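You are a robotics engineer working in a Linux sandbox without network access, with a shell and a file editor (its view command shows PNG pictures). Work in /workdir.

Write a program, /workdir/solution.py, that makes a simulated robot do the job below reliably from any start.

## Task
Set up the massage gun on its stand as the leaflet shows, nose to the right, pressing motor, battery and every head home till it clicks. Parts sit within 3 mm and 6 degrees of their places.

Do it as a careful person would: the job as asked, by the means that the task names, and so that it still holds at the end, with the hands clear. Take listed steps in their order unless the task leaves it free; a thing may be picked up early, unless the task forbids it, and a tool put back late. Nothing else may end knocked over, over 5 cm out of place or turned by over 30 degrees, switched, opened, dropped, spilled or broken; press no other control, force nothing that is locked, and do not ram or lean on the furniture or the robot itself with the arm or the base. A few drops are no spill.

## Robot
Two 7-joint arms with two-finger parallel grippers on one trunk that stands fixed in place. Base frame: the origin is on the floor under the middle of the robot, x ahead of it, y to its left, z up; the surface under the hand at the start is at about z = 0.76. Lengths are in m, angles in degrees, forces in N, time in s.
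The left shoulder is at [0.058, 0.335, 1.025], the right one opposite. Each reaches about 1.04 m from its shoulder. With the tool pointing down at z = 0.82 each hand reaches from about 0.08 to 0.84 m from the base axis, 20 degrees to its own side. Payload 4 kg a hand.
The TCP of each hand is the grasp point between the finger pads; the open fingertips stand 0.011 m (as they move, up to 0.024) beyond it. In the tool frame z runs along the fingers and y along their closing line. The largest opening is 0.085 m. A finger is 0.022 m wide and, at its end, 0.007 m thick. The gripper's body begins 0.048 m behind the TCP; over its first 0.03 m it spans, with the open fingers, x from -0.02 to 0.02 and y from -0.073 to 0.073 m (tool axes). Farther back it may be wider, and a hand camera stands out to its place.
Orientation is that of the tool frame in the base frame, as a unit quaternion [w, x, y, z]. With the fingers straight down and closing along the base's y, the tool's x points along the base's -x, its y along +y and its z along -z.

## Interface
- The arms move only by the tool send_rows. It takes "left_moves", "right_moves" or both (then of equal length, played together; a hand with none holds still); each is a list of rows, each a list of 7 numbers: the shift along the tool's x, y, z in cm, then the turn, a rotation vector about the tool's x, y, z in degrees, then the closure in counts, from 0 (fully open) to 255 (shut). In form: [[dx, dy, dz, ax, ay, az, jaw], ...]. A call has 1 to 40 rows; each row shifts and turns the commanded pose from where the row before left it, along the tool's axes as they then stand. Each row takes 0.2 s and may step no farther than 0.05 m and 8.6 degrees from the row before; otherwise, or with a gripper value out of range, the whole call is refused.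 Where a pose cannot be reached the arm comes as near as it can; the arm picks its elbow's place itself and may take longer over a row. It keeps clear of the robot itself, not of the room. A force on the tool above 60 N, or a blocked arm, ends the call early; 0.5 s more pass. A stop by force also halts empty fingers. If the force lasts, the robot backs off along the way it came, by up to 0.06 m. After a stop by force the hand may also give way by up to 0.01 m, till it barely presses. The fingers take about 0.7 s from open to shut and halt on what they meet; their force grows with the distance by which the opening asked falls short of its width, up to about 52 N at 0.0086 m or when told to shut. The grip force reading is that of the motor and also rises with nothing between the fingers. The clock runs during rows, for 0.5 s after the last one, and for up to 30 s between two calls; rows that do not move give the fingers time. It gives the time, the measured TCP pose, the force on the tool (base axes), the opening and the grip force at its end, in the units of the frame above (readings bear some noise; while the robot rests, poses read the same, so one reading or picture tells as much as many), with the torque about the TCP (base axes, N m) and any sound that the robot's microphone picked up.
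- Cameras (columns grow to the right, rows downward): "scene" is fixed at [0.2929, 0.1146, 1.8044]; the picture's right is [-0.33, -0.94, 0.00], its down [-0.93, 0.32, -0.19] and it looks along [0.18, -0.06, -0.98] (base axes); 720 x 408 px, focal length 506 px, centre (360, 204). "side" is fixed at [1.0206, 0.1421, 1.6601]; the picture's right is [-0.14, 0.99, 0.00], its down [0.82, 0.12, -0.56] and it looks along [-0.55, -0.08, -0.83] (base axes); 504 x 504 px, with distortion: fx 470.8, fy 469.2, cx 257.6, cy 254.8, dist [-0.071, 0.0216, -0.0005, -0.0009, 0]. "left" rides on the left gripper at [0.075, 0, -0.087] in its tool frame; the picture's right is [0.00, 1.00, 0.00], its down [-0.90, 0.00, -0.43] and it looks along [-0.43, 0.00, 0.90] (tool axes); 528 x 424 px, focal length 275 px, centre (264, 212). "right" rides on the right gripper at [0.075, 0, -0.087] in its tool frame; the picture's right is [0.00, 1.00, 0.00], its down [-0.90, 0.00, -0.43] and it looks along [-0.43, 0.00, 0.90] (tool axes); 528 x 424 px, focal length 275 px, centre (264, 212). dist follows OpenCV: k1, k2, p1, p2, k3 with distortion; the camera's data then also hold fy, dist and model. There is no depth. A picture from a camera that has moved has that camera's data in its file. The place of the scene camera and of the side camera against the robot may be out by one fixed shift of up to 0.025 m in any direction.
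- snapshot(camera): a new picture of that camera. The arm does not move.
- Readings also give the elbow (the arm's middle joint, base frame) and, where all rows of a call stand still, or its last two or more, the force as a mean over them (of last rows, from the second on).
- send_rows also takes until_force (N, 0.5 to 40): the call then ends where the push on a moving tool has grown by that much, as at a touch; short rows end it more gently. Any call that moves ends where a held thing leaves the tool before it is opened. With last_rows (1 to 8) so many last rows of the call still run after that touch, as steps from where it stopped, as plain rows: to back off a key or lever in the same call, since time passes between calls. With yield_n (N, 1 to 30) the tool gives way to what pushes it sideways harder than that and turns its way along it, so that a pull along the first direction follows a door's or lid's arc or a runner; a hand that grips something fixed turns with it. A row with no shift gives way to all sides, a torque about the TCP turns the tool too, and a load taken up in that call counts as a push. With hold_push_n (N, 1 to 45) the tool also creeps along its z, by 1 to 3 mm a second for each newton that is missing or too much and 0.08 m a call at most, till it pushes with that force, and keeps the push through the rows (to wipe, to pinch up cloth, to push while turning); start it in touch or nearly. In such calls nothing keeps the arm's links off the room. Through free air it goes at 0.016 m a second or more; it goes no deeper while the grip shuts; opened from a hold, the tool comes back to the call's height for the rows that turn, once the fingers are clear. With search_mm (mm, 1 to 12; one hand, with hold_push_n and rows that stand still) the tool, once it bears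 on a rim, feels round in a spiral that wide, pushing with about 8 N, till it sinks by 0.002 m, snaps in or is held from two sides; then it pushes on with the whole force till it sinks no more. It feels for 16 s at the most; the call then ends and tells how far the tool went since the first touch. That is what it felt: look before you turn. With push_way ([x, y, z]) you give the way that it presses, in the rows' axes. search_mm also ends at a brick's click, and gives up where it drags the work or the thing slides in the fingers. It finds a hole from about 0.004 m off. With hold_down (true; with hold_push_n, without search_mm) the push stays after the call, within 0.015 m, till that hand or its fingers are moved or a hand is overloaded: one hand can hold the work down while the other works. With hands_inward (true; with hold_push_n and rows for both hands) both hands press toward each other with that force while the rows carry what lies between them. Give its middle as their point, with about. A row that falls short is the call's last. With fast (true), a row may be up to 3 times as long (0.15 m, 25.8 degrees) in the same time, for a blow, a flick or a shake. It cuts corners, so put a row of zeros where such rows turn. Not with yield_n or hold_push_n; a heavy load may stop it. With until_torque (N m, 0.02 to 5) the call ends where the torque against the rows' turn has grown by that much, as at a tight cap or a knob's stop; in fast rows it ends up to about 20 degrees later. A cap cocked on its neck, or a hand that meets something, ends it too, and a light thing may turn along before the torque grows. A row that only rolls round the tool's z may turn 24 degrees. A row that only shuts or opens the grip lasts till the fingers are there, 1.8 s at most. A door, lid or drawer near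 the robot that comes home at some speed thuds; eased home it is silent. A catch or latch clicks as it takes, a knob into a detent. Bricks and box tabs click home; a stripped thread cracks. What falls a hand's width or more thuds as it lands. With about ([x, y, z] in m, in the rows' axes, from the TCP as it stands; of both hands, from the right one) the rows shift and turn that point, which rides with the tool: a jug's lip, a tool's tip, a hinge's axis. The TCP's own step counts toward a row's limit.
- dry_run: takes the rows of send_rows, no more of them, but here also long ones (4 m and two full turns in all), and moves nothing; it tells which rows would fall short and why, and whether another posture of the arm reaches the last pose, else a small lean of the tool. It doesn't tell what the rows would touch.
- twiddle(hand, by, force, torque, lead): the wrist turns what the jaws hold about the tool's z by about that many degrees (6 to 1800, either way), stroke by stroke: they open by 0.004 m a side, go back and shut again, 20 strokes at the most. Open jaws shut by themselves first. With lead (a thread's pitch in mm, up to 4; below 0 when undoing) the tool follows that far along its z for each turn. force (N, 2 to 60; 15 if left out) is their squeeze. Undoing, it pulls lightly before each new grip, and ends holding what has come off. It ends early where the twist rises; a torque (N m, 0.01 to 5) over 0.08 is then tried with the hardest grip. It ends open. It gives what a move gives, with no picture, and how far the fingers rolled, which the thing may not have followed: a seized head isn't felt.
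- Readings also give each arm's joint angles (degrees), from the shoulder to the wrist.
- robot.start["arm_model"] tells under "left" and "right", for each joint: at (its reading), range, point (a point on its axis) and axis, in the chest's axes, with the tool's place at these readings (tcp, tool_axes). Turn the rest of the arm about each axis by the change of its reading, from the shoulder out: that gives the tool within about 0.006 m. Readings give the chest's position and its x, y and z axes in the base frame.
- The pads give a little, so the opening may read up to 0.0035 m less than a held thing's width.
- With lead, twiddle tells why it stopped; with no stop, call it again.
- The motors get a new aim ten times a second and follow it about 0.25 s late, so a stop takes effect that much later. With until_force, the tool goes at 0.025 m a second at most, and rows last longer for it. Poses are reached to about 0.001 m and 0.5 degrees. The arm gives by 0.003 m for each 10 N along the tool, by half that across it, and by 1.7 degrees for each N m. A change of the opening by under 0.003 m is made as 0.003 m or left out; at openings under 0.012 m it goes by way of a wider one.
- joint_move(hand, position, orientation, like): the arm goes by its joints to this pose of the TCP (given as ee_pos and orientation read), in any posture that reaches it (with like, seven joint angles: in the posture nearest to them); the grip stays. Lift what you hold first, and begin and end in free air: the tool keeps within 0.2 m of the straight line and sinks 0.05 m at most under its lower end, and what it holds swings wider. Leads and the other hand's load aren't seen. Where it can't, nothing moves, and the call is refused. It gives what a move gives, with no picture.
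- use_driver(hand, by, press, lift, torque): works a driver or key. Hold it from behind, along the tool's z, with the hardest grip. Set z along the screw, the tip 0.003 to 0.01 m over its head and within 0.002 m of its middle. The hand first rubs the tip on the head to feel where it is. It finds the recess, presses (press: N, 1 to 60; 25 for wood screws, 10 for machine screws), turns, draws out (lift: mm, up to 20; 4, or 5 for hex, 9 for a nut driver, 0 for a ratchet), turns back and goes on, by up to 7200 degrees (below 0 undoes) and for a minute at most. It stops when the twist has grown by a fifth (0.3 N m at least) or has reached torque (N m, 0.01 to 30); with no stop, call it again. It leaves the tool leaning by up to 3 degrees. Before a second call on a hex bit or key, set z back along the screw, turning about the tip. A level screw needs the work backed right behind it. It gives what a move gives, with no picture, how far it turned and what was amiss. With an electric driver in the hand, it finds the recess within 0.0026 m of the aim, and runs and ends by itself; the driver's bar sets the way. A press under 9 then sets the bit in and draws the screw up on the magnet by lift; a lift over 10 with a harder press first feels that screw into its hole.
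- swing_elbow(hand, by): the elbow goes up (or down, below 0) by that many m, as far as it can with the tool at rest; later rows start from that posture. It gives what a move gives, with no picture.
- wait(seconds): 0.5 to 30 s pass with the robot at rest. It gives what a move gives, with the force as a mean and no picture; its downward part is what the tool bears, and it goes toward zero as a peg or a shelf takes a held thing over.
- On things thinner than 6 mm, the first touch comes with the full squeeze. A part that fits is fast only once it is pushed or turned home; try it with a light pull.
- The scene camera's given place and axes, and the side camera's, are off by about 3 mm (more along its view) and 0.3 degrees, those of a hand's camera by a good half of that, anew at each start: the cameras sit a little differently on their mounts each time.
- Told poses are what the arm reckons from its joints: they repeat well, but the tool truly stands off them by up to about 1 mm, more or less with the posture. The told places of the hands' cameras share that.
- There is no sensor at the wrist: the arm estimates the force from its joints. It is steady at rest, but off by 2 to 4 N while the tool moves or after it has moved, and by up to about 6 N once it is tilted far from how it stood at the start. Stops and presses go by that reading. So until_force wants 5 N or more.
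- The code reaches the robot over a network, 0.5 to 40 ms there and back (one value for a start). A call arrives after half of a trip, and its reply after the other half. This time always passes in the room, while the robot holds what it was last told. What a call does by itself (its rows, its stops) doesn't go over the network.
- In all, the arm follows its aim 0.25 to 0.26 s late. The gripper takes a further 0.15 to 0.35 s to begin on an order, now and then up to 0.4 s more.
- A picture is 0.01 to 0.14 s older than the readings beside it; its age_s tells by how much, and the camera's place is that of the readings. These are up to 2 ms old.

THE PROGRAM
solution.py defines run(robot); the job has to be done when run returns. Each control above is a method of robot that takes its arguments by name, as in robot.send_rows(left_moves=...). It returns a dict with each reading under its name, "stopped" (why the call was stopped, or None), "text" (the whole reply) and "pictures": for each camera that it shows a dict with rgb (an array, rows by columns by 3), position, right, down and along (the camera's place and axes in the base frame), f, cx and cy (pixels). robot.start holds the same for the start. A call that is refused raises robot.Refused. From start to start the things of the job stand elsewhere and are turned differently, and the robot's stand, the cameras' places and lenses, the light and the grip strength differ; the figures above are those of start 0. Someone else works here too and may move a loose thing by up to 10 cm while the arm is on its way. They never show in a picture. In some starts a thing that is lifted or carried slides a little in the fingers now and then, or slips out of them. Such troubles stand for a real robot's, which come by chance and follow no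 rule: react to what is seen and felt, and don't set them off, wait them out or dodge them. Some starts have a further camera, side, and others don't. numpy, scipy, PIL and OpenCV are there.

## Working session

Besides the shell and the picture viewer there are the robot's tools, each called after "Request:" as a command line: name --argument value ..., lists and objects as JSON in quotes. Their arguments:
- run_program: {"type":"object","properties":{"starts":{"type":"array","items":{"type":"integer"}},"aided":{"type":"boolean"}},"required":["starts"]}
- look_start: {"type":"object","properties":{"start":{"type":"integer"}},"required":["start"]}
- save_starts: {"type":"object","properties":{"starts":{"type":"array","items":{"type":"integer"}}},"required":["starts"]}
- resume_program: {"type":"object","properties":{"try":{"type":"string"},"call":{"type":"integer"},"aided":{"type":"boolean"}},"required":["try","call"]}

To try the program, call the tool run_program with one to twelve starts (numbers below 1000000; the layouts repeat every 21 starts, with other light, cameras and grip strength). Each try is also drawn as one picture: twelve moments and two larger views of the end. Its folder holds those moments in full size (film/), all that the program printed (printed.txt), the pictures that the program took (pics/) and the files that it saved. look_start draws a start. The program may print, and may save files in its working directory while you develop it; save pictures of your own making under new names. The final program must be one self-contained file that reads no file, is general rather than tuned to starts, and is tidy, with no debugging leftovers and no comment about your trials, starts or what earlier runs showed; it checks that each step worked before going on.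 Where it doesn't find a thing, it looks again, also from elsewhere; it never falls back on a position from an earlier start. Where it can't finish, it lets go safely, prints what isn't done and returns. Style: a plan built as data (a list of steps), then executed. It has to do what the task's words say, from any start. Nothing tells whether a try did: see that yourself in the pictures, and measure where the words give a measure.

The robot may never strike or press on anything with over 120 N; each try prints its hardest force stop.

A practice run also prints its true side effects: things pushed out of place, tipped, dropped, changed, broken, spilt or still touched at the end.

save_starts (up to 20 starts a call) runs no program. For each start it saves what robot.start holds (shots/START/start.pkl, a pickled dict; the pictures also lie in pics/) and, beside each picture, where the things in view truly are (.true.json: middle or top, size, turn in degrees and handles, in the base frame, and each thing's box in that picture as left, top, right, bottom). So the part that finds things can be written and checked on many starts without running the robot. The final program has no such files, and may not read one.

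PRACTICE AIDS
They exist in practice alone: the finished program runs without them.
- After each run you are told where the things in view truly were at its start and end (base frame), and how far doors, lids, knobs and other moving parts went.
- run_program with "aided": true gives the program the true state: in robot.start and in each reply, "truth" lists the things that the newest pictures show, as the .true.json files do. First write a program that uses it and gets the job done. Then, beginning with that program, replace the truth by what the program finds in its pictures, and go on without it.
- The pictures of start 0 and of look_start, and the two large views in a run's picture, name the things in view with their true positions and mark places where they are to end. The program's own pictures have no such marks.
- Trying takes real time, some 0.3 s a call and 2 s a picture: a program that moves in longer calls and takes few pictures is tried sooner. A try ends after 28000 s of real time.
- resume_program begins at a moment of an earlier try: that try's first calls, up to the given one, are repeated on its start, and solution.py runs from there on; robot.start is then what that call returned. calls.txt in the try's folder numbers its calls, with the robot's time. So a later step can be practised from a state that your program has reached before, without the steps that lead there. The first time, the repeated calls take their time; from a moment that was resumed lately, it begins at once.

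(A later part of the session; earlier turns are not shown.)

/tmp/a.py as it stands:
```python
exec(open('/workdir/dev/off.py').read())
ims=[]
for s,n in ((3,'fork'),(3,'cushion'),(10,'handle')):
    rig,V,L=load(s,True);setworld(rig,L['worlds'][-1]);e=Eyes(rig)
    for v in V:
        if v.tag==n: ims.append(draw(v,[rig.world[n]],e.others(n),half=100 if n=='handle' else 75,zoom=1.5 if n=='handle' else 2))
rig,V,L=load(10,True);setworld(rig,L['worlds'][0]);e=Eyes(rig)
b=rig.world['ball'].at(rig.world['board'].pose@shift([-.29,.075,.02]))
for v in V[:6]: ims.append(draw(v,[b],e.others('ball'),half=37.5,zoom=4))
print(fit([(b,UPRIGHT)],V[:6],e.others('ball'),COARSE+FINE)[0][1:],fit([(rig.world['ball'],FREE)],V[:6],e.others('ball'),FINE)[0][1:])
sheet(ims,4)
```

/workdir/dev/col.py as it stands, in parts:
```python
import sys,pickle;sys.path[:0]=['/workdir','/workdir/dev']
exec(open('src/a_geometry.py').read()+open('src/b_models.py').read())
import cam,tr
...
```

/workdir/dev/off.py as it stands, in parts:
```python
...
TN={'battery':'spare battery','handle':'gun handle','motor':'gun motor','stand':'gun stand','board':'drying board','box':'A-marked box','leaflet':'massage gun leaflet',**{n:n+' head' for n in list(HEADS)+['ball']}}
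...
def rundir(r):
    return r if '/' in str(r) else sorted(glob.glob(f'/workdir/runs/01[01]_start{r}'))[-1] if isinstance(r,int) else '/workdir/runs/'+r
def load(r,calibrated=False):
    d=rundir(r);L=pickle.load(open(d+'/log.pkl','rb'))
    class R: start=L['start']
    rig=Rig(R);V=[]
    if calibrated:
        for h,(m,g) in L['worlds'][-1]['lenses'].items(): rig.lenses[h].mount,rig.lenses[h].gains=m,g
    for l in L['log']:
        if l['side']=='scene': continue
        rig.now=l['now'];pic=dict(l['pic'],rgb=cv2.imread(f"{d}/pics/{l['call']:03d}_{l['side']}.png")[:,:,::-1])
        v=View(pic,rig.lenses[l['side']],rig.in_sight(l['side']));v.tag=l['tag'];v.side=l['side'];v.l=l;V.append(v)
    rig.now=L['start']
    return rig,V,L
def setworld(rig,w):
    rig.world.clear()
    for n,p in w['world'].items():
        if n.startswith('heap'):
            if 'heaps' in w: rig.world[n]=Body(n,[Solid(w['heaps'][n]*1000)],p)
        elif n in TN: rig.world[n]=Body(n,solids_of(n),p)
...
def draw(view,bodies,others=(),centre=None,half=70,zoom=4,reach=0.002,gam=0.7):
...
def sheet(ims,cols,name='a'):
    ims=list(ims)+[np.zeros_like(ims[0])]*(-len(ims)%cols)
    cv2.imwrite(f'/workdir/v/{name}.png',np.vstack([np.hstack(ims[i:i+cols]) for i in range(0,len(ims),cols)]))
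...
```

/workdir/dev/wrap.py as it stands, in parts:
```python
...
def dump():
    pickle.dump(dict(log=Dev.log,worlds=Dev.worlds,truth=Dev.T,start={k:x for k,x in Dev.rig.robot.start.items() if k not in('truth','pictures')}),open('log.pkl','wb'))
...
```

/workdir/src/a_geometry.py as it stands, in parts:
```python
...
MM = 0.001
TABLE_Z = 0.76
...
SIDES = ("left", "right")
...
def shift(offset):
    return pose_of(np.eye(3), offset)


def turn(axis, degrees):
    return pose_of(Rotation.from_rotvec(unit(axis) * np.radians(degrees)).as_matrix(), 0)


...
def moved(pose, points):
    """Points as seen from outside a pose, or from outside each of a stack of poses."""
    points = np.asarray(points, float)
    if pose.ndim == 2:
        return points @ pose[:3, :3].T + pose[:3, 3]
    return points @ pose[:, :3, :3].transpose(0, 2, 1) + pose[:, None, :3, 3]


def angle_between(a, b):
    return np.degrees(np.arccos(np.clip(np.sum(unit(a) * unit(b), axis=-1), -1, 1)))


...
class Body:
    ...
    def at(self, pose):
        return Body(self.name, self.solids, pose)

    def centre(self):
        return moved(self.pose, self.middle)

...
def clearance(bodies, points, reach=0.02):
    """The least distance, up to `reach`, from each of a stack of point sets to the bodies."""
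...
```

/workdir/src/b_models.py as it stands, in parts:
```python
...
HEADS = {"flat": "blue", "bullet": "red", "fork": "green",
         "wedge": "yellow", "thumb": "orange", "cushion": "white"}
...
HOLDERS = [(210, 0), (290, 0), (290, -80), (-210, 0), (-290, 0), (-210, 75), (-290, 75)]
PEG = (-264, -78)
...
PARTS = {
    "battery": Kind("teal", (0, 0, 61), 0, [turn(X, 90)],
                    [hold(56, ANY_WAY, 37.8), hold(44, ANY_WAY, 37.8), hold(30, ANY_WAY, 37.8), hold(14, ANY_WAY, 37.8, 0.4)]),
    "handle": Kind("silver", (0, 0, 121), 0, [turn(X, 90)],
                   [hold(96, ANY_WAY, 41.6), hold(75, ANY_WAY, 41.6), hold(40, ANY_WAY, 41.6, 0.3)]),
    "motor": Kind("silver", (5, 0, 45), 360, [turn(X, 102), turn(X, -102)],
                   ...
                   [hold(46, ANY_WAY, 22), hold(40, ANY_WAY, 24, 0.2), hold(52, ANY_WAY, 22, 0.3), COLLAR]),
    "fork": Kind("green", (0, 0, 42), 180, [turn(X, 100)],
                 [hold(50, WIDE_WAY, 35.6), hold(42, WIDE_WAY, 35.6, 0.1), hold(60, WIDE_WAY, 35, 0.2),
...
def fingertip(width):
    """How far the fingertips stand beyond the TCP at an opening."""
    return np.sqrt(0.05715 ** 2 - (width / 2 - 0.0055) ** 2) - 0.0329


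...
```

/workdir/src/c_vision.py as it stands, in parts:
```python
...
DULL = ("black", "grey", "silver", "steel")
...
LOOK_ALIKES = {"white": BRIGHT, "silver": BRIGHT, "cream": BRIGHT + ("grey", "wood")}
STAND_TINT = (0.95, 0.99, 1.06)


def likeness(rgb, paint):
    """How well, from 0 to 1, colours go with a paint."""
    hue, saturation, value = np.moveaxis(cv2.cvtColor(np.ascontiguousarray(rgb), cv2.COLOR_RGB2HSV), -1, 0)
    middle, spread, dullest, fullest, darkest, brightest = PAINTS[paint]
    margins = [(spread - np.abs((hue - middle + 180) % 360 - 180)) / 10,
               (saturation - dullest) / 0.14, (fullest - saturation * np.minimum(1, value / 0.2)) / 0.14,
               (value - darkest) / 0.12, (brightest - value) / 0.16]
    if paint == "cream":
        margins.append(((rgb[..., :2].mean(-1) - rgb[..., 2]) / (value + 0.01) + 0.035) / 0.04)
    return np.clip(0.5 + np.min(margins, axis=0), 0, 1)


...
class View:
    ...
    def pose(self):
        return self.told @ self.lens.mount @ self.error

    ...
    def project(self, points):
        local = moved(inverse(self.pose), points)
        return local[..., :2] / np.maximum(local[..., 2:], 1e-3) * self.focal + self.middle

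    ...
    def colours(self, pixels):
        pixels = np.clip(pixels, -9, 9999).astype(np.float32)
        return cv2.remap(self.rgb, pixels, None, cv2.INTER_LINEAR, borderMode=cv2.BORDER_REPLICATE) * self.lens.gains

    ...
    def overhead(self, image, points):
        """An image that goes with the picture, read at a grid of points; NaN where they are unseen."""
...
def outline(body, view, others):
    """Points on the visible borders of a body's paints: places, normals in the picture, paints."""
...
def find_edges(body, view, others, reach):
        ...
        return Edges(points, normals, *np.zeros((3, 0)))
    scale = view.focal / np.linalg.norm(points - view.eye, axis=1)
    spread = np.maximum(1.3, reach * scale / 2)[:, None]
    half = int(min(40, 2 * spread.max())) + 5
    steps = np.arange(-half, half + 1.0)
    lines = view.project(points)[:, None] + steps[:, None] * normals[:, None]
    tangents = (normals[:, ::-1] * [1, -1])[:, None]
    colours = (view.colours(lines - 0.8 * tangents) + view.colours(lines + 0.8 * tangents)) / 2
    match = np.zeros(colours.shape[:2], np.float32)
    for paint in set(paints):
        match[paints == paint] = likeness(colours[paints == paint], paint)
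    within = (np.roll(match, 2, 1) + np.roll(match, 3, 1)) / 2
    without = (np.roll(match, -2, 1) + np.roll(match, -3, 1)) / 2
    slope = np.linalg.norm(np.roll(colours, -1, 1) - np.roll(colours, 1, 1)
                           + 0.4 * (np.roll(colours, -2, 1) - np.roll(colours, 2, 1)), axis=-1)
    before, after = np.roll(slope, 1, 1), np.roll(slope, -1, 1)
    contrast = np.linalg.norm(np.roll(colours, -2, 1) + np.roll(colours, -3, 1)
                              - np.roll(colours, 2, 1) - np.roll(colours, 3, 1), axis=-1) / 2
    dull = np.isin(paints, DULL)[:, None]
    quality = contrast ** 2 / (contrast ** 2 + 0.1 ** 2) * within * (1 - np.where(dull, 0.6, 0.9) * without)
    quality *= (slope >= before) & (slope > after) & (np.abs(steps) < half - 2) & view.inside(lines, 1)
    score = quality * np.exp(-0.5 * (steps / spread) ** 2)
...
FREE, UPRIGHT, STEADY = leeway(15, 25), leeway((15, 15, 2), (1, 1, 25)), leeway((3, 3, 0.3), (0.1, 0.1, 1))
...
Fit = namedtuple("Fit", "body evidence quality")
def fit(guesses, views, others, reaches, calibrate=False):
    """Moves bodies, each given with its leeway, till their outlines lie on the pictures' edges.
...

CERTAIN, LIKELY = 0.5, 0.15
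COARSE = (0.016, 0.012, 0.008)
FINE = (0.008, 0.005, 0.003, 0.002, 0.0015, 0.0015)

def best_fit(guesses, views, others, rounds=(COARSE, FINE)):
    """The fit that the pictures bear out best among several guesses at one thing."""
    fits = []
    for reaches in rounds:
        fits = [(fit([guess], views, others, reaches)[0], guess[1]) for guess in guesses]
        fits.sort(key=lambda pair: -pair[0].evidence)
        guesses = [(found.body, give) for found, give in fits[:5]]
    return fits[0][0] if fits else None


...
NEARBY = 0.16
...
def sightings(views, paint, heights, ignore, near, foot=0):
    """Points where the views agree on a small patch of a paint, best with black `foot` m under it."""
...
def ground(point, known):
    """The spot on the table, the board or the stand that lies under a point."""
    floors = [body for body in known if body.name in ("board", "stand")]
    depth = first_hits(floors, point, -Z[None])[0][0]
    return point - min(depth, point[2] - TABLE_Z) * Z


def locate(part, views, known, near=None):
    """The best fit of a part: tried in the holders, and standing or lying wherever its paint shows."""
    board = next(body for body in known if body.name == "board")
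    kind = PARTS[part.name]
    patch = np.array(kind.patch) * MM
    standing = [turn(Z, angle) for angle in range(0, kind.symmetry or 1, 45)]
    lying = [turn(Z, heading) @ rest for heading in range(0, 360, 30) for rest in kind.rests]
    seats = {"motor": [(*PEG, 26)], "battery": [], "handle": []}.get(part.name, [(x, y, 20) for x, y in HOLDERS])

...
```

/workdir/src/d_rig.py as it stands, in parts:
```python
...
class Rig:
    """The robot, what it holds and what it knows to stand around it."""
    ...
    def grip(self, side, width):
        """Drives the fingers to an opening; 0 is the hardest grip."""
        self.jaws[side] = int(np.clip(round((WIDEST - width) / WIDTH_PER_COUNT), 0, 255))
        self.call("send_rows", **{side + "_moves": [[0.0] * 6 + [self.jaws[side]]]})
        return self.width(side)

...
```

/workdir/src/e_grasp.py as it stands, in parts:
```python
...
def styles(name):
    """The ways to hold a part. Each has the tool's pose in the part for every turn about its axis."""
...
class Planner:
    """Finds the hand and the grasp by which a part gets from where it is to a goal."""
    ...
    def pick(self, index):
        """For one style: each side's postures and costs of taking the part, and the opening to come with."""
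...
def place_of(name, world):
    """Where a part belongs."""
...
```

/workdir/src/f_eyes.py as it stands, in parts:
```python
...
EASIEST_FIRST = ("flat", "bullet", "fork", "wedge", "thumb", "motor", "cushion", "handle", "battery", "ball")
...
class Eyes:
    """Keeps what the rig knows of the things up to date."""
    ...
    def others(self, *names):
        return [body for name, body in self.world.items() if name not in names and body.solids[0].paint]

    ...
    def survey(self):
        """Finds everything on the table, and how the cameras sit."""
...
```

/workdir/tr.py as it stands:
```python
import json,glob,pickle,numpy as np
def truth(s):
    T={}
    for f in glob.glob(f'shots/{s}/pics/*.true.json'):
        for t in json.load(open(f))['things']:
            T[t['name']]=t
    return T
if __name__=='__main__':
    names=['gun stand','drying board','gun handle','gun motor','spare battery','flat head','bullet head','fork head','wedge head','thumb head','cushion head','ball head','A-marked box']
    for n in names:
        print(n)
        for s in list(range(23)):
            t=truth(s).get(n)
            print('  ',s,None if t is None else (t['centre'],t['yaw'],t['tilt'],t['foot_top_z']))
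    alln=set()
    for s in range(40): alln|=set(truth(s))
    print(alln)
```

View /workdir/v/a.png

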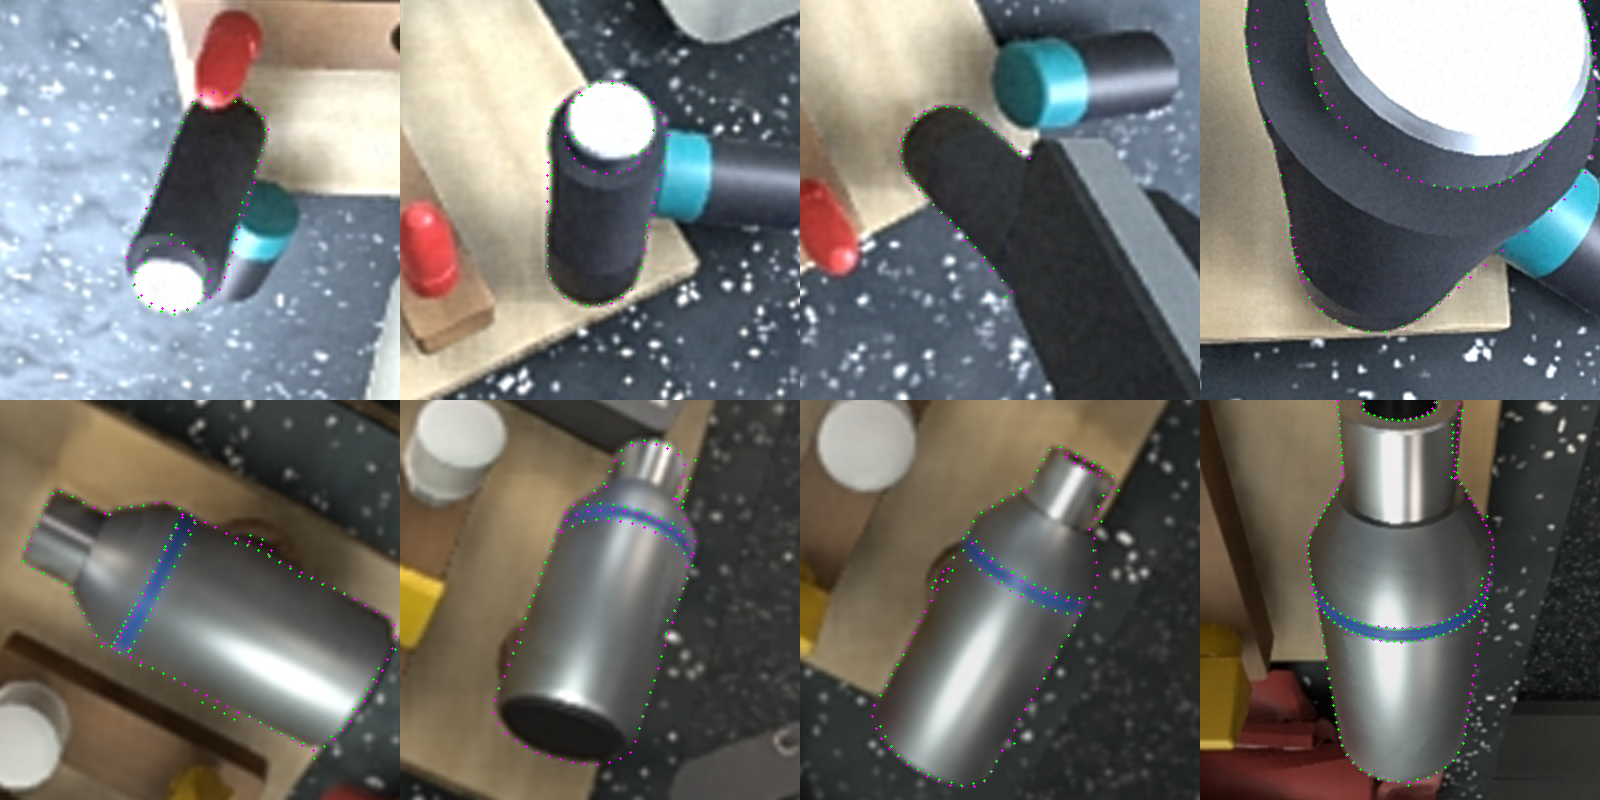

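```bash
cd /workdir; ls runs/010_start3/ runs/010_start3/pics | tr '\n' ' '; grep snapshot runs/010_start3/calls.txt | head -5; python3 -c "
import pickle
L=pickle.load(open('runs/010_start3/log.pkl','rb'));print([(l['call'],l['side']) for l in L['log']])"
```

```text
runs/010_start3/: calls.txt film film.png log.pkl notes.txt pics printed.txt solution.py  runs/010_start3/pics: 000_left.json 000_left.png 000_right.json 000_right.png 000_scene.json 000_scene.png 000_side.json 000_side.png 004_left.json 004_left.png 008_left.json 008_left.png 012_left.json 012_left.png 016_right.json 016_right.png 020_right.json 020_right.png 024_right.json 024_right.png 028_left.json 028_left.png 033_left.json 033_left.png 036_right.json 036_right.png 043_right.json 043_right.png 048_right.json 048_right.png 052_right.json 052_right.png 056_right.json 056_right.png 062_right.json 062_right.png 065_right.json 065_right.png 070_right.json 070_right.png 074_right.json 074_right.png 077_right.json 077_right.png 081_right.json 081_right.png 084_right.json 084_right.png 088_left.json 088_left.png 091_left.json 091_left.png 095_left.json 095_left.png 099_left.json 099_left.png 103_left.json 103_left.png 107_left.json 107_left.png 111_left.json 111_left.png 115_left.json 115_left.png 118_left.json 118_left.png 124_right.json 124_right.png 3 5.5 s snapshot
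6 11.7 s snapshot
9 17.3 s snapshot
12 23.9 s snapshot
15 30.5 s snapshot
[(3, 'left'), (6, 'left'), (9, 'left'), (12, 'right'), (15, 'right'), (18, 'right'), (21, 'left'), (25, 'left'), (28, 'right'), (33, 'right'), (37, 'right'), (41, 'right'), (44, 'right'), (49, 'right'), (52, 'right'), (56, 'right'), (59, 'right'), (62, 'right'), (65, 'right'), (68, 'right'), (71, 'left'), (74, 'left'), (77, 'left'), (81, 'left'), (84, 'left'), (88, 'left'), (91, 'left'), (95, 'left'), (98, 'left'), (103, 'right')]
```

```bash
cd /workdir; python3 - <<'E'
s=open('dev/off.py').read()
s=s.replace("""    for l in L['log']:
        if l['side']=='scene': continue
        rig.now=l['now'];pic=dict(l['pic'],rgb=cv2.imread(f"{d}/pics/{l['call']:03d}_{l['side']}.png")[:,:,::-1])""","""    files=sorted((f for f in glob.glob(d+'/pics/*.png') if not f.split('/')[-1].startswith('000')),key=lambda f:int(f.split('/')[-1].split('_')[0]))
    assert len(files)==len(L['log']),(len(files),len(L['log']))
    for l,f in zip(L['log'],files):
        if l['side']=='scene': continue
        rig.now=l['now'];pic=dict(l['pic'],rgb=cv2.imread(f)[:,:,::-1])""")
open('dev/off.py','w').write(s)
E
python3 /tmp/a.py
```

```text
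(np.float64(25.076427059755844), np.float64(0.309585519256245)) (np.float64(34.426523545577204), np.float64(0.5296388237781109))
```

View /workdir/v/a.png

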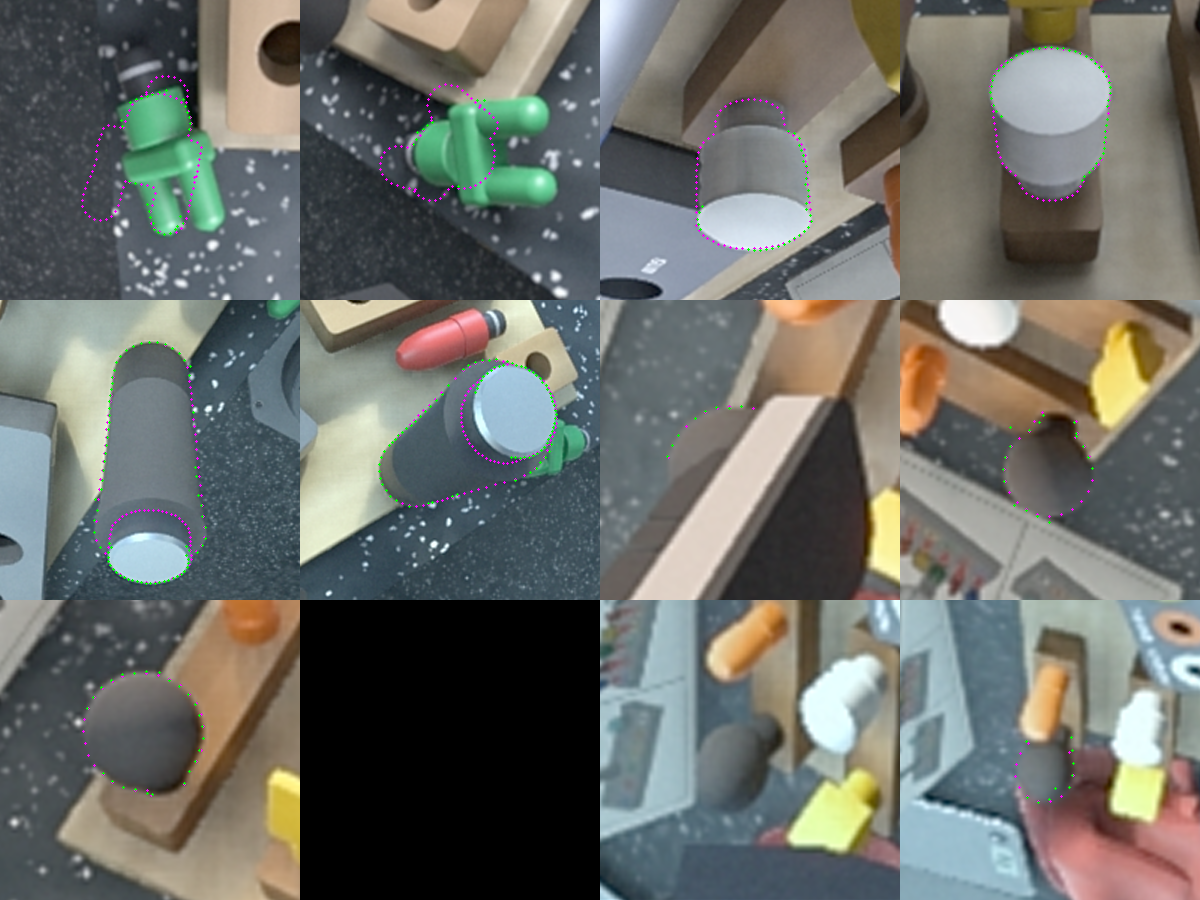

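```bash
cd /workdir; cat > /tmp/b.py <<'E'
exec(open('/workdir/dev/off.py').read())
from tr import truth
for n in ('battery','flat','bullet','fork'):
    print(n,[truth(s).get(TN[n],{}).get('tilt') for s in range(21)])
from collections import defaultdict
C=defaultdict(lambda:defaultdict(list))
for s in range(11):
    rig,V,L=load(s,True);setworld(rig,L['worlds'][-1]);e=Eyes(rig)
    for v in V:
        if v.tag=='survey' or (s,v.tag) in((3,'fork'),(10,'ball')): continue
        b=rig.world[v.tag];p,nr,pt=outline(b,v,e.others(v.tag))
        if not len(p): continue
        col=v.colours((v.project(p)-3*nr)[None])[0]
        hsv=cv2.cvtColor(np.ascontiguousarray(col[None]),cv2.COLOR_RGB2HSV)[0]
        for k in set(pt):
            if k=='black' and v.tag not in('handle','battery','ball'): continue
            C[k+(' '+v.tag if k in('black','blue') else '')][s].append(hsv[pt==k])
for k,d in C.items():
    a=np.vstack([x for l in d.values() for x in l]);h=(a[:,0]+30)%360-30
    print(f'{k:14s} h',np.percentile(h,[3,50,97]).round(),'s',np.percentile(a[:,1],[3,10,50,90,97]),'v',np.percentile(a[:,2],[3,10,50,90,97]))
    if k.startswith(('black','white','silver')): print('      v med per start',np.array([np.median(np.vstack(l)[:,2]) for l in d.values()]))
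E
python3 /tmp/b.py
```

```text
battery [90, 77, 90, 90, 90, 90, 68, 90, 90, 90, 90, 90, 90, 0, 90, 0, 90, 90, 90, 90, 90]
flat [75, 75, 0, 75, 0, 75, 75, 0, 75, 75, 75, 0, 75, 0, 0, 0, 0, 0, 75, 0, 75]
bullet [0, 0, 0, 92, 92, 0, 92, 0, 92, 50, 92, 0, 0, 92, 92, 92, 0, 92, 92, 92, 0]
fork [100, 123, 90, 75, 0, 102, 100, 74, 0, 124, 78, 0, 120, 111, 100, 0, 90, 100, 0, 100, 100]
black battery  h [ -2. 228. 298.] s [0.02 0.04 0.1  0.21 0.31] v [0.06 0.12 0.21 0.38 0.52]
      v med per start [0.29 0.32 0.14 0.2  0.13 0.24 0.29 0.21 0.18 0.19 0.25]
teal           h [170. 186. 193.] s [0.3  0.43 0.65 0.75 0.78] v [0.18 0.27 0.53 0.82 0.95]
silver         h [ 24. 224. 290.] s [0.02 0.03 0.08 0.16 0.2 ] v [0.13 0.17 0.47 0.93 1.02]
      v med per start [0.55 0.61 0.29 0.54 0.45 0.63 0.62 0.4  0.55 0.43 0.68]
black handle   h [-14. 223. 317.] s [0.02 0.04 0.09 0.22 0.28] v [0.11 0.13 0.21 0.35 0.43]
      v med per start [0.18 0.19 0.17 0.2  0.21 0.24 0.26 0.23 0.18 0.21 0.28]
blue flat      h [208. 220. 227.] s [0.37 0.49 0.64 0.71 0.74] v [0.24 0.31 0.66 0.93 0.96]
red            h [-1.  2.  7.] s [0.55 0.6  0.7  0.76 0.79] v [0.27 0.35 0.65 0.91 1.  ]
green          h [125. 139. 147.] s [0.42 0.49 0.59 0.65 0.69] v [0.18 0.25 0.49 0.71 0.85]
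steel          h [ -1. 204. 250.] s [0.02 0.03 0.09 0.26 0.33] v [0.17 0.22 0.37 0.66 0.88]
blue motor     h [213. 219. 226.] s [0.12 0.29 0.65 0.73 0.74] v [0.29 0.37 0.63 0.8  0.85]
black ball     h [-18. 209. 306.] s [0.01 0.03 0.07 0.14 0.28] v [0.06 0.09 0.17 0.25 0.28]
      v med per start [0.19 0.17 0.13 0.16 0.13 0.18 0.2  0.21 0.17 0.19]
yellow         h [41. 45. 54.] s [0.54 0.62 0.75 0.84 0.89] v [0.29 0.37 0.62 0.89 0.96]
orange         h [20. 23. 26.] s [0.59 0.7  0.8  0.87 0.89] v [0.31 0.39 0.61 0.92 0.97]
white          h [  5. 103. 284.] s [0.01 0.01 0.04 0.1  0.15] v [0.28 0.35 0.68 0.97 1.02]
      v med per start [0.69 0.76 0.58 0.49 0.55 0.77 0.78 0.66 0.79 0.68 0.83]
```

```bash
cd /workdir; python3 - <<'E'
s=open('src/c_vision.py').read()
s=s.replace('''def likeness(rgb, paint):
    """How well, from 0 to 1, colours go with a paint."""''','''def likeness(rgb, paint, slack=0.0):
    """How well, from 0 to 1, colours go with a paint; slack allows for glare and shade."""''')
s=s.replace("(value - darkest) / 0.12, (brightest - value) / 0.16]","(value - darkest * (1 - 2.5 * slack)) / 0.12, (brightest + slack - value) / 0.16]")
s=s.replace('''    match = np.zeros(colours.shape[:2], np.float32)
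    for paint in set(paints):
        match[paints == paint] = likeness(colours[paints == paint], paint)
    within = (np.roll(match, 2, 1) + np.roll(match, 3, 1)) / 2
    without = (np.roll(match, -2, 1) + np.roll(match, -3, 1)) / 2
''','''    match, loose_match = np.zeros((2, *colours.shape[:2]), np.float32)
    for paint in set(paints):
        match[paints == paint] = likeness(colours[paints == paint], paint)
        loose_match[paints == paint] = likeness(colours[paints == paint], paint, SLACK)
    within = (np.roll(loose_match, 2, 1) + np.roll(loose_match, 3, 1)) / 2
    without = (np.roll(match, -2, 1) + np.roll(match, -3, 1)) / 2
''')
s=s.replace('STAND_TINT = (0.95, 0.99, 1.06)\n','STAND_TINT = (0.95, 0.99, 1.06)\nSLACK = 0.13\n')
s=s.replace('''def best_fit(guesses, views, others, rounds=(COARSE, FINE)):
    """The fit that the pictures bear out best among several guesses at one thing."""
    fits = []
    for reaches in rounds:
        fits = [(fit([guess], views, others, reaches)[0], guess[1]) for guess in guesses]
        fits.sort(key=lambda pair: -pair[0].evidence)
''','''def best_fit(guesses, views, others, rounds=(COARSE, FINE), judge=lambda found: found):
    """The fit that the pictures bear out best among several guesses at one thing."""
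    fits = []
    for reaches in rounds:
        fits = [(judge(fit([guess], views, others, reaches)[0]), guess[1]) for guess in guesses]
        fits.sort(key=lambda pair: -pair[0].evidence)
''')
a=s.index('def locate(')
s=s[:a]+'''def seats_of(name, board):
    """Where a part may stand in the board's holders."""
    seats = {"motor": [(*PEG, 26)], "battery": [], "handle": []}.get(name, [(x, y, 20) for x, y in HOLDERS])
    return [board.pose @ shift(np.array(seat) * MM) for seat in seats]


def misfit(part, known, seats):
    """By how much a part floats over what is known or sinks into it."""
    if any(np.linalg.norm(part.pose[:3, 3] - seat[:3, 3]) < 0.008 for seat in seats) and part.pose[2, 2] > 0.97:
        return 0.0
    points = moved(part.pose, part.corners)
    return abs(min(clearance(known, points), points[:, 2].min() - TABLE_Z))


def locate(part, views, known, near=None):
    """The best fit of a part: tried where it was, in the holders, and wherever its paint shows."""
    kind = PARTS[part.name]
    patch = np.array(kind.patch) * MM
    seats = seats_of(part.name, next(body for body in known if body.name == "board"))
    standing = [turn(Z, angle) for angle in range(0, kind.symmetry or 1, 45)]

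    def as_before():
        return [] if part.pose is None else [(part.pose, FREE)]

    def in_holders():
        return [(seat @ attitude, UPRIGHT) for seat in seats for attitude in standing]

    def standing_free():
        foot = 0 if seats else patch[2] - part.solids[0].centre[2]
        points = sightings(views, kind.paint, TABLE_Z + patch[2] + np.arange(0, 0.05, 0.007), known, near, foot)
        feet = [point - patch[2] * Z for point in points] + [ground(point, known) for point in points if foot]
        return [(shift(point) @ attitude, UPRIGHT if i >= len(points) else FREE)
                for i, point in enumerate(feet) for attitude in standing]

    def fallen_over(attitudes=kind.rests, count=None):
        points = sightings(views, kind.paint, TABLE_Z + np.arange(0.012, 0.085, 0.009), known, near)
        return [(shift(point) @ turn(Z, heading) @ attitude @ shift(-patch), FREE)
                for point in points[:count] for heading in range(0, 360, 30) for attitude in attitudes]

    def leaning():
        return fallen_over([turn(X, tilt) @ spun for tilt in (50, 90, 125) for spun in standing[::2]], 1)

    def judge(found):
        doubt = np.clip((misfit(found.body, known, seats) - 0.004) / 0.008, 0, 1)
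        return Fit(found.body, *(value - doubt * abs(value) for value in found[1:]))

    best = None
    for stage in (as_before, in_holders, standing_free, fallen_over, leaning):
        guesses = [(part.at(pose), give) for pose, give in stage()]
        guesses = [(guess, give) for guess, give in guesses if clearance(known, guess.centre()[None]) > 0
                   and (near is None or np.linalg.norm(guess.centre() - near) < NEARBY)]
        found = best_fit(guesses, views, known, judge=judge)
        if found and (best is None or found.evidence > best.evidence):
            best = found
        if best and best.quality > (CERTAIN if stage not in (as_before, in_holders) or kind.paint not in DULL else FAIR):
            break
    return best
'''
s=s.replace("CERTAIN, LIKELY = 0.5, 0.15","CERTAIN, FAIR, LIKELY = 0.5, 0.3, 0.15")
open('src/c_vision.py','w').write(s)
s=open('src/b_models.py').read()
s=s.replace('180, [turn(X, 100)],','180, [turn(X, 100), turn(X, 76)],')
open('src/b_models.py','w').write(s)
E
cat > dev/t11.py <<'E'
exec(open('/workdir/dev/off.py').read())
# survey + close perception against the truth
for s in map(int,sys.argv[1:]):
    rig,V,L=load(s);e=Eyes(rig);T=L['truth'] if s!=10 else L['worlds'][0]['truth']
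    it=iter([[v for v in V if v.tag=='survey'][:6]]);e.overviews=lambda sc:next(it)
    cl=iter([[v for v in V if v.tag=='survey'][6:8],[v for v in V if v.tag=='survey'][8:10]]);e.close_views=lambda *a:next(cl)
    Q={};_loc=locate
    def loc(p,*a,**k):
        t=time.time();f=_loc(p,*a,**k);Q[p.name]=f.quality,time.time()-t;return f
    locate=loc;t=time.time();e.survey();locate=_loc;t=time.time()-t
    line=f'{s} t{t:.0f}'
    for n in EASIEST_FIRST:
        b=rig.world[n];cen=lambda b:moved(b.pose,[0.003,0,0.033]) if b.name=='motor' else b.centre()
        d=lambda b:np.linalg.norm(cen(b)-T[TN[n]]['centre'])*1000
        line+=f" | {n[:3]} {Q[n][0]:.2f} {d(b):.0f}"
        vs=[v for v in V if v.tag==n]
        if len(vs)==2 and (s,n)!=(10,'ball'):
            f=locate(b,vs,e.others(n),b.centre());rig.world[n]=f.body
            line+=f" {f.quality:.2f} {d(f.body):.1f}"+('!' if abs(angle_between(f.body.pose[:3,2],Z)-T[TN[n]]['tilt'])>3 else '')
    print(line,flush=True)
    pickle.dump(dict(world={n:b.pose for n,b in rig.world.items()},heaps={n:b.corners for n,b in rig.world.items() if n.startswith('heap')}),open(f'/tmp/W{s}.pkl','wb'))
E
export OMP_NUM_THREADS=1 OPENBLAS_NUM_THREADS=1; (python3 dev/t11.py 0 1 2 3 4 5 > /tmp/o1 2>&1 &) ; python3 dev/t11.py 6 7 8 9 10 > /tmp/o2 2>&1; sleep 45; cat /tmp/o1 /tmp/o2
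```

```text
0 t30 | fla 0.56 4 0.49 1.2 | bul 0.65 2 0.72 1.2 | for 0.50 2 0.56 0.3 | wed 0.65 3 0.73 1.3 | thu 0.64 2 0.75 1.8 | mot 0.30 4 0.29 0.6 | cus 0.73 2 0.64 2.5 | han 0.44 2 0.35 3.0 | bat 0.46 4 0.77 1.1 | bal 0.55 2 0.80 1.6
1 t25 | fla 0.53 3 0.65 1.4 | bul 0.72 2 0.79 0.7 | for 0.67 3 0.68 0.5 | wed 0.59 4 0.71 1.3 | thu 0.70 5 0.79 1.4 | mot 0.34 3 0.50 0.8 | cus 0.68 4 0.87 1.3 | han 0.62 3 0.53 1.0 | bat 0.38 3 0.50 1.6 | bal 0.47 4 0.73 0.6
2 t24 | fla 0.82 3 0.89 1.3 | bul 0.79 2 0.80 0.7 | for 0.47 4 0.60 1.1 | wed 0.63 1 0.72 0.3 | thu 0.75 1 0.64 0.6 | mot 0.32 2 0.41 0.7 | cus 0.69 3 0.55 2.3 | han 0.50 2 0.40 0.8 | bat 0.47 3 0.53 0.7 | bal 0.44 1 0.46 0.4
3 t29 | fla 0.36 1 0.72 1.0 | bul 0.39 3 0.69 1.2 | for 0.13 2 0.50 0.5 | wed 0.65 2 0.77 0.6 | thu 0.71 1 0.76 0.3 | mot 0.37 2 0.47 1.0 | cus 0.71 3 0.17 1.8 | han 0.45 1 0.42 1.3 | bat 0.51 2 0.71 1.9 | bal 0.53 3 0.74 0.5
4 t32 | fla 0.81 3 0.89 1.2 | bul 0.67 3 0.70 1.8 | for 0.66 3 0.61 0.9 | wed 0.57 3 0.70 0.4 | thu 0.65 1 0.72 0.8 | mot 0.29 1 0.42 0.9 | cus 0.68 2 0.73 2.2 | han 0.43 2 0.35 1.0 | bat 0.23 8 0.42 0.8 | bal 0.41 3 0.53 1.9
5 t34 | fla 0.60 1 0.72 0.8 | bul 0.82 2 0.85 0.3 | for 0.17 2 0.50 1.1 | wed 0.33 4 0.65 0.6 | thu 0.45 1 0.79 0.5 | mot 0.34 2 0.43 0.3 | cus 0.41 2 0.79 1.6 | han 0.49 2 0.47 0.2 | bat 0.65 2 0.72 0.5 | bal 0.41 2 0.76 0.6
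6 t30 | fla 0.58 2 0.76 1.4 | bul 0.29 1 0.73 1.1 | for 0.26 3 0.62 0.8 | wed 0.59 1 0.79 0.7 | thu 0.69 1 0.78 0.9 | mot 0.35 1 0.34 0.7 | cus 0.78 1 0.84 1.6 | han 0.56 1 0.38 2.6 | bat 0.54 2 0.45 1.2 | bal 0.52 0 0.80 0.7
7 t29 | fla 0.86 2 0.89 0.8 | bul 0.84 2 0.75 1.0 | for 0.40 3 0.52 1.3 | wed 0.32 3 0.44 2.6 | thu 0.59 0 0.64 0.2 | mot 0.32 1 0.52 0.5 | cus 0.63 2 0.75 1.6 | han 0.55 2 0.52 0.6 | bat 0.37 2 0.51 1.4 | bal 0.71 2 0.78 1.9!
8 t28 | fla 0.74 2 0.70 1.6 | bul 0.50 4 0.70 1.9 | for 0.46 3 0.75 1.8 | wed 0.53 3 0.80 1.2 | thu 0.74 3 0.74 1.4 | mot 0.39 3 0.36 1.5 | cus 0.69 3 0.59 1.4 | han 0.50 4 0.42 1.2 | bat 0.44 3 0.33 1.9 | bal 0.52 2 0.64 1.6
9 t27 | fla 0.57 3 0.78 1.1 | bul 0.45 3 0.77 1.2 | for 0.41 3 0.66 0.8 | wed 0.70 0 0.79 1.2 | thu 0.80 1 0.77 0.6 | mot 0.43 0 0.39 1.4 | cus 0.75 2 0.71 2.1 | han 0.44 4 0.44 0.7 | bat 0.68 3 0.70 0.6 | bal 0.51 1 0.61 0.7
10 t41 | fla 0.51 3 0.49 0.9 | bul 0.32 3 0.62 0.6 | for 0.38 2 0.55 1.6 | wed 0.42 3 0.73 0.8 | thu 0.35 3 0.59 1.6 | mot 0.31 3 0.42 0.9 | cus 0.41 3 0.80 1.2 | han 0.37 4 0.30 1.3 | bat 0.64 2 0.67 0.6 | bal 0.41 3
```

```bash
cd /workdir; cat > dev/t10.py <<'E'
exec(open('/workdir/dev/off.py').read())
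def describe(m,part,goal=None):
    if m is None: return 'NONE'
    g=m.grip;t=part.pose@g;u=m.goal@g;c=g[:3,3]+g[:3,2]*fingertip(m.width)
    az=lambda v:np.degrees(np.arctan2(v[1],v[0]))
    return f"{m.side[0]} c{m.cost:.1f} phi{angle_between(-g[:3,2],Z):.0f} tip{(c*1000).round()} w{m.width*1000:.0f}+{(m.opening-m.width)*1000:.0f} pick tilt{angle_between(t[:3,2],-Z):.0f} az{az(t[:3,2]):.0f} put tilt{angle_between(u[:3,2],-Z):.0f} az{az(u[:3,2]):.0f} cam{u[2,0]:.1f}"
def world(s):
    L=pickle.load(open(rundir(s)+'/log.pkl','rb'))
    class R: start=L['start']
    rig=Rig(R);setworld(rig,pickle.load(open(f'/tmp/W{s}.pkl','rb')));return rig
if __name__=='__main__':
  for s in map(int,sys.argv[1:]):
    rig=world(s);line=str(s)
    if s in(10,11): rig.world['stand']=rig.world['stand'].at(rig.world['board'].pose@shift([0,-0.025,0.014]))
    for n in ['battery','handle','motor','ball']+list(HEADS):
        t=time.time();part=rig.world[n];goal=place_of(n,rig.world);P=Planner(rig,part)
        m=P.best(goal,goal[:3,2],['right'] if n=='ball' else SIDES)
        line+=f" | {n[:3]} "+(f"{m.side[0]}{m.cost:.1f} p{angle_between(-m.grip[:3,2],Z):.0f}" if m else 'NONE%d'%sum(any(np.isfinite(P.pick(i)[1][h][1]).any() for h in SIDES) for i in range(len(styles(n)))))
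        rig.world[n]=part.at(goal)
    print(line,flush=True)
E
export OMP_NUM_THREADS=1 OPENBLAS_NUM_THREADS=1; python3 dev/t10.py 0 1 2 3 4 5 > /tmp/o1 2>&1 & python3 dev/t10.py 6 7 8 9 10 > /tmp/o2 2>&1; wait; cat /tmp/o1 /tmp/o2
```

```text
0 | bat r1.6 p60 | han r0.4 p0 | mot l0.3 p0 | bal r0.9 p45 | fla r3.2 p90 | bul r0.6 p15 | for NONE0 | wed l2.6 p15 | thu r1.1 p45 | cus l0.3 p0
1 | bat NONE0 | han r0.5 p0 | mot r0.5 p15 | bal r0.8 p45 | fla l1.8 p60 | bul r0.6 p15 | for l2.0 p75 | wed l2.6 p15 | thu r1.0 p45 | cus r0.6 p15
2 | bat r2.5 p60 | han r0.3 p0 | mot l0.4 p0 | bal r0.7 p45 | fla r0.2 p0 | bul r0.6 p15 | for NONE20 | wed l2.6 p15 | thu r1.0 p45 | cus l0.2 p0
3 | bat NONE93 | han r0.3 p0 | mot r0.3 p15 | bal r0.6 p30 | fla r2.6 p75 | bul r2.6 p90 | for r2.2 p30 | wed l2.5 p30 | thu r1.0 p45 | cus r0.4 p15
4 | bat NONE4 | han r0.4 p0 | mot r0.5 p15 | bal r0.7 p45 | fla r0.2 p0 | bul NONE25 | for r0.7 p15 | wed l2.6 p15 | thu r1.0 p45 | cus r0.5 p15
5 | bat NONE79 | han l0.2 p15 | mot l0.5 p15 | bal r0.9 p45 | fla NONE0 | bul r0.6 p15 | for NONE22 | wed l2.5 p15 | thu r1.0 p45 | cus l0.5 p15
6 | bat r0.6 p15 | han r0.3 p15 | mot r0.4 p30 | bal r0.9 p45 | fla r2.1 p75 | bul r2.9 p90 | for NONE0 | wed l2.5 p30 | thu r1.0 p45 | cus r0.4 p30
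7 | bat r0.9 p30 | han r0.3 p0 | mot r0.3 p15 | bal r0.5 p30 | fla r0.2 p0 | bul r0.6 p15 | for l1.9 p45 | wed l2.5 p15 | thu r1.0 p45 | cus r0.4 p15
8 | bat r3.8 p75 | han l0.3 p15 | mot l0.5 p15 | bal NONE31 | fla NONE27 | bul r2.0 p75 | for r0.7 p30 | wed l2.4 p45 | thu l1.8 p30 | cus l0.5 p30
9 | bat r1.7 p45 | han l0.3 p0 | mot l0.4 p0 | bal NONE28 | fla r2.8 p75 | bul l1.1 p15 | for r1.9 p75 | wed l2.4 p45 | thu l1.3 p30 | cus l0.2 p0
10 | bat NONE98 | han l0.2 p15 | mot l0.5 p15 | bal NONE26 | fla NONE0 | bul NONE0 | for l5.2 p90 | wed l2.6 p15 | thu NONE26 | cus l0.5 p0
```

```bash
cd /workdir; cat > /tmp/a.py <<'E'
exec(open('/workdir/dev/off.py').read())
ims=[]
for s,n in ((0,'fork'),(1,'battery'),(5,'flat'),(6,'fork'),(10,'flat'),(10,'bullet'),(4,'battery'),(9,'fork')):
    rig,V,L=load(s,True);setworld(rig,pickle.load(open(f'/tmp/W{s}.pkl','rb')));e=Eyes(rig)
    v=max((v for v in V if v.tag==n),key=lambda v:-v.pose[2,2])
    im=draw(v,[],centre=rig.world[n].centre(),half=130,zoom=1.4);cv2.putText(im,f'{s} {n}',(5,20),0,0.7,(0,255,255),2);ims.append(im)
sheet(ims,4)
E
python3 /tmp/a.py
```

```text
(no output)
```

View /workdir/v/a.png

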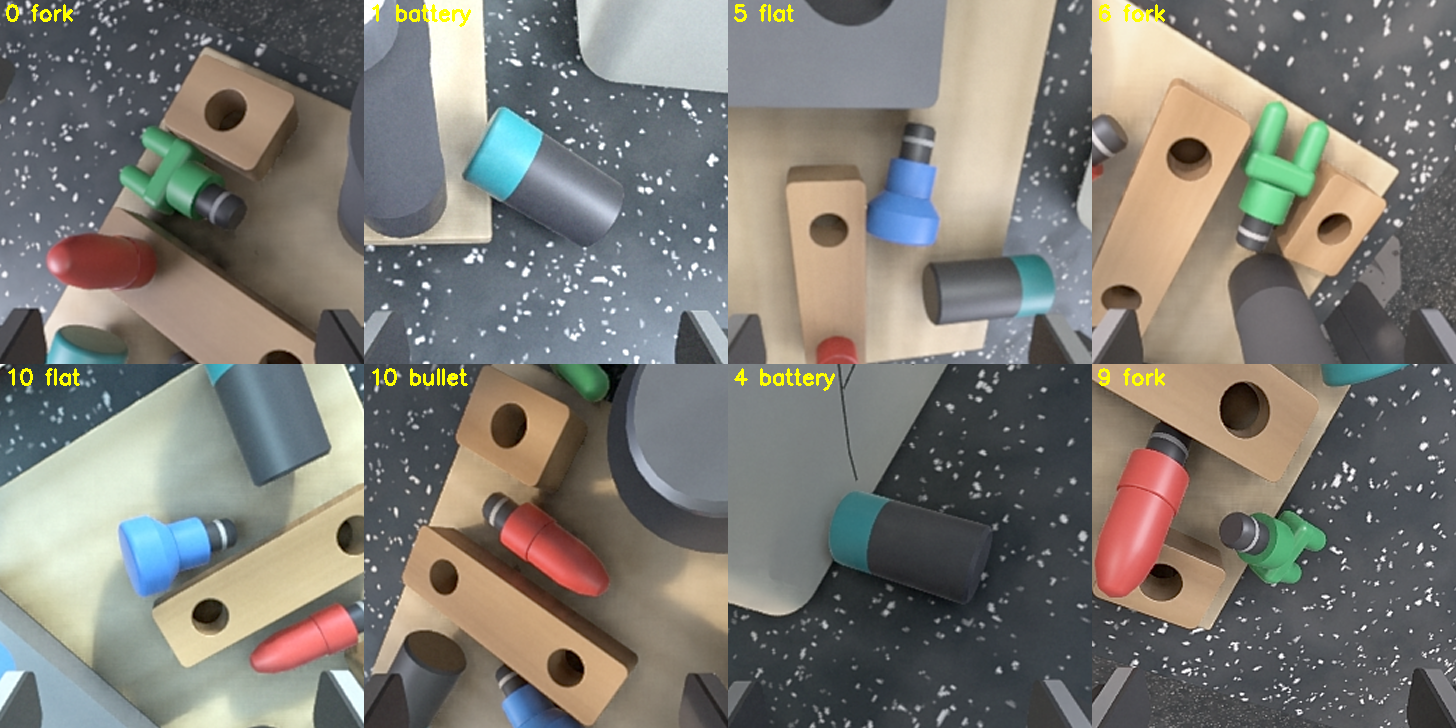

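```bash
cd /workdir; cat > /tmp/a.py <<'E'
exec(open('/workdir/dev/off.py').read())
ims=[]
for s in (0,1,3,4,6,8):
    rig,V,L=load(s,True);setworld(rig,pickle.load(open(f'/tmp/W{s}.pkl','rb')))
    u,v_=np.meshgrid(np.arange(-700,800,2.5),np.arange(400,-200,-2.5))
    P=moved(rig.world['board'].pose,np.stack([u,v_,0*u],-1).reshape(-1,3)*MM).reshape(*u.shape,3)
    layers=[v.overhead(v.rgb*v.lens.gains,P) for v in V[:6]]
    im=np.nan_to_num(np.nanmedian(layers,0))
    im=(np.clip(im,0,1)[:,:,::-1]**0.6*255).astype(np.uint8).copy()
    for x in range(-600,800,100): cv2.putText(im,str(x),(int((x+700)/2.5)-10,235),0,0.3,(0,255,255),1)
    cv2.putText(im,str(s),(5,20),0,0.7,(0,255,255),2);ims.append(im)
sheet(ims,2)
E
python3 /tmp/a.py 2>/dev/null
```

```text
(no output)
```

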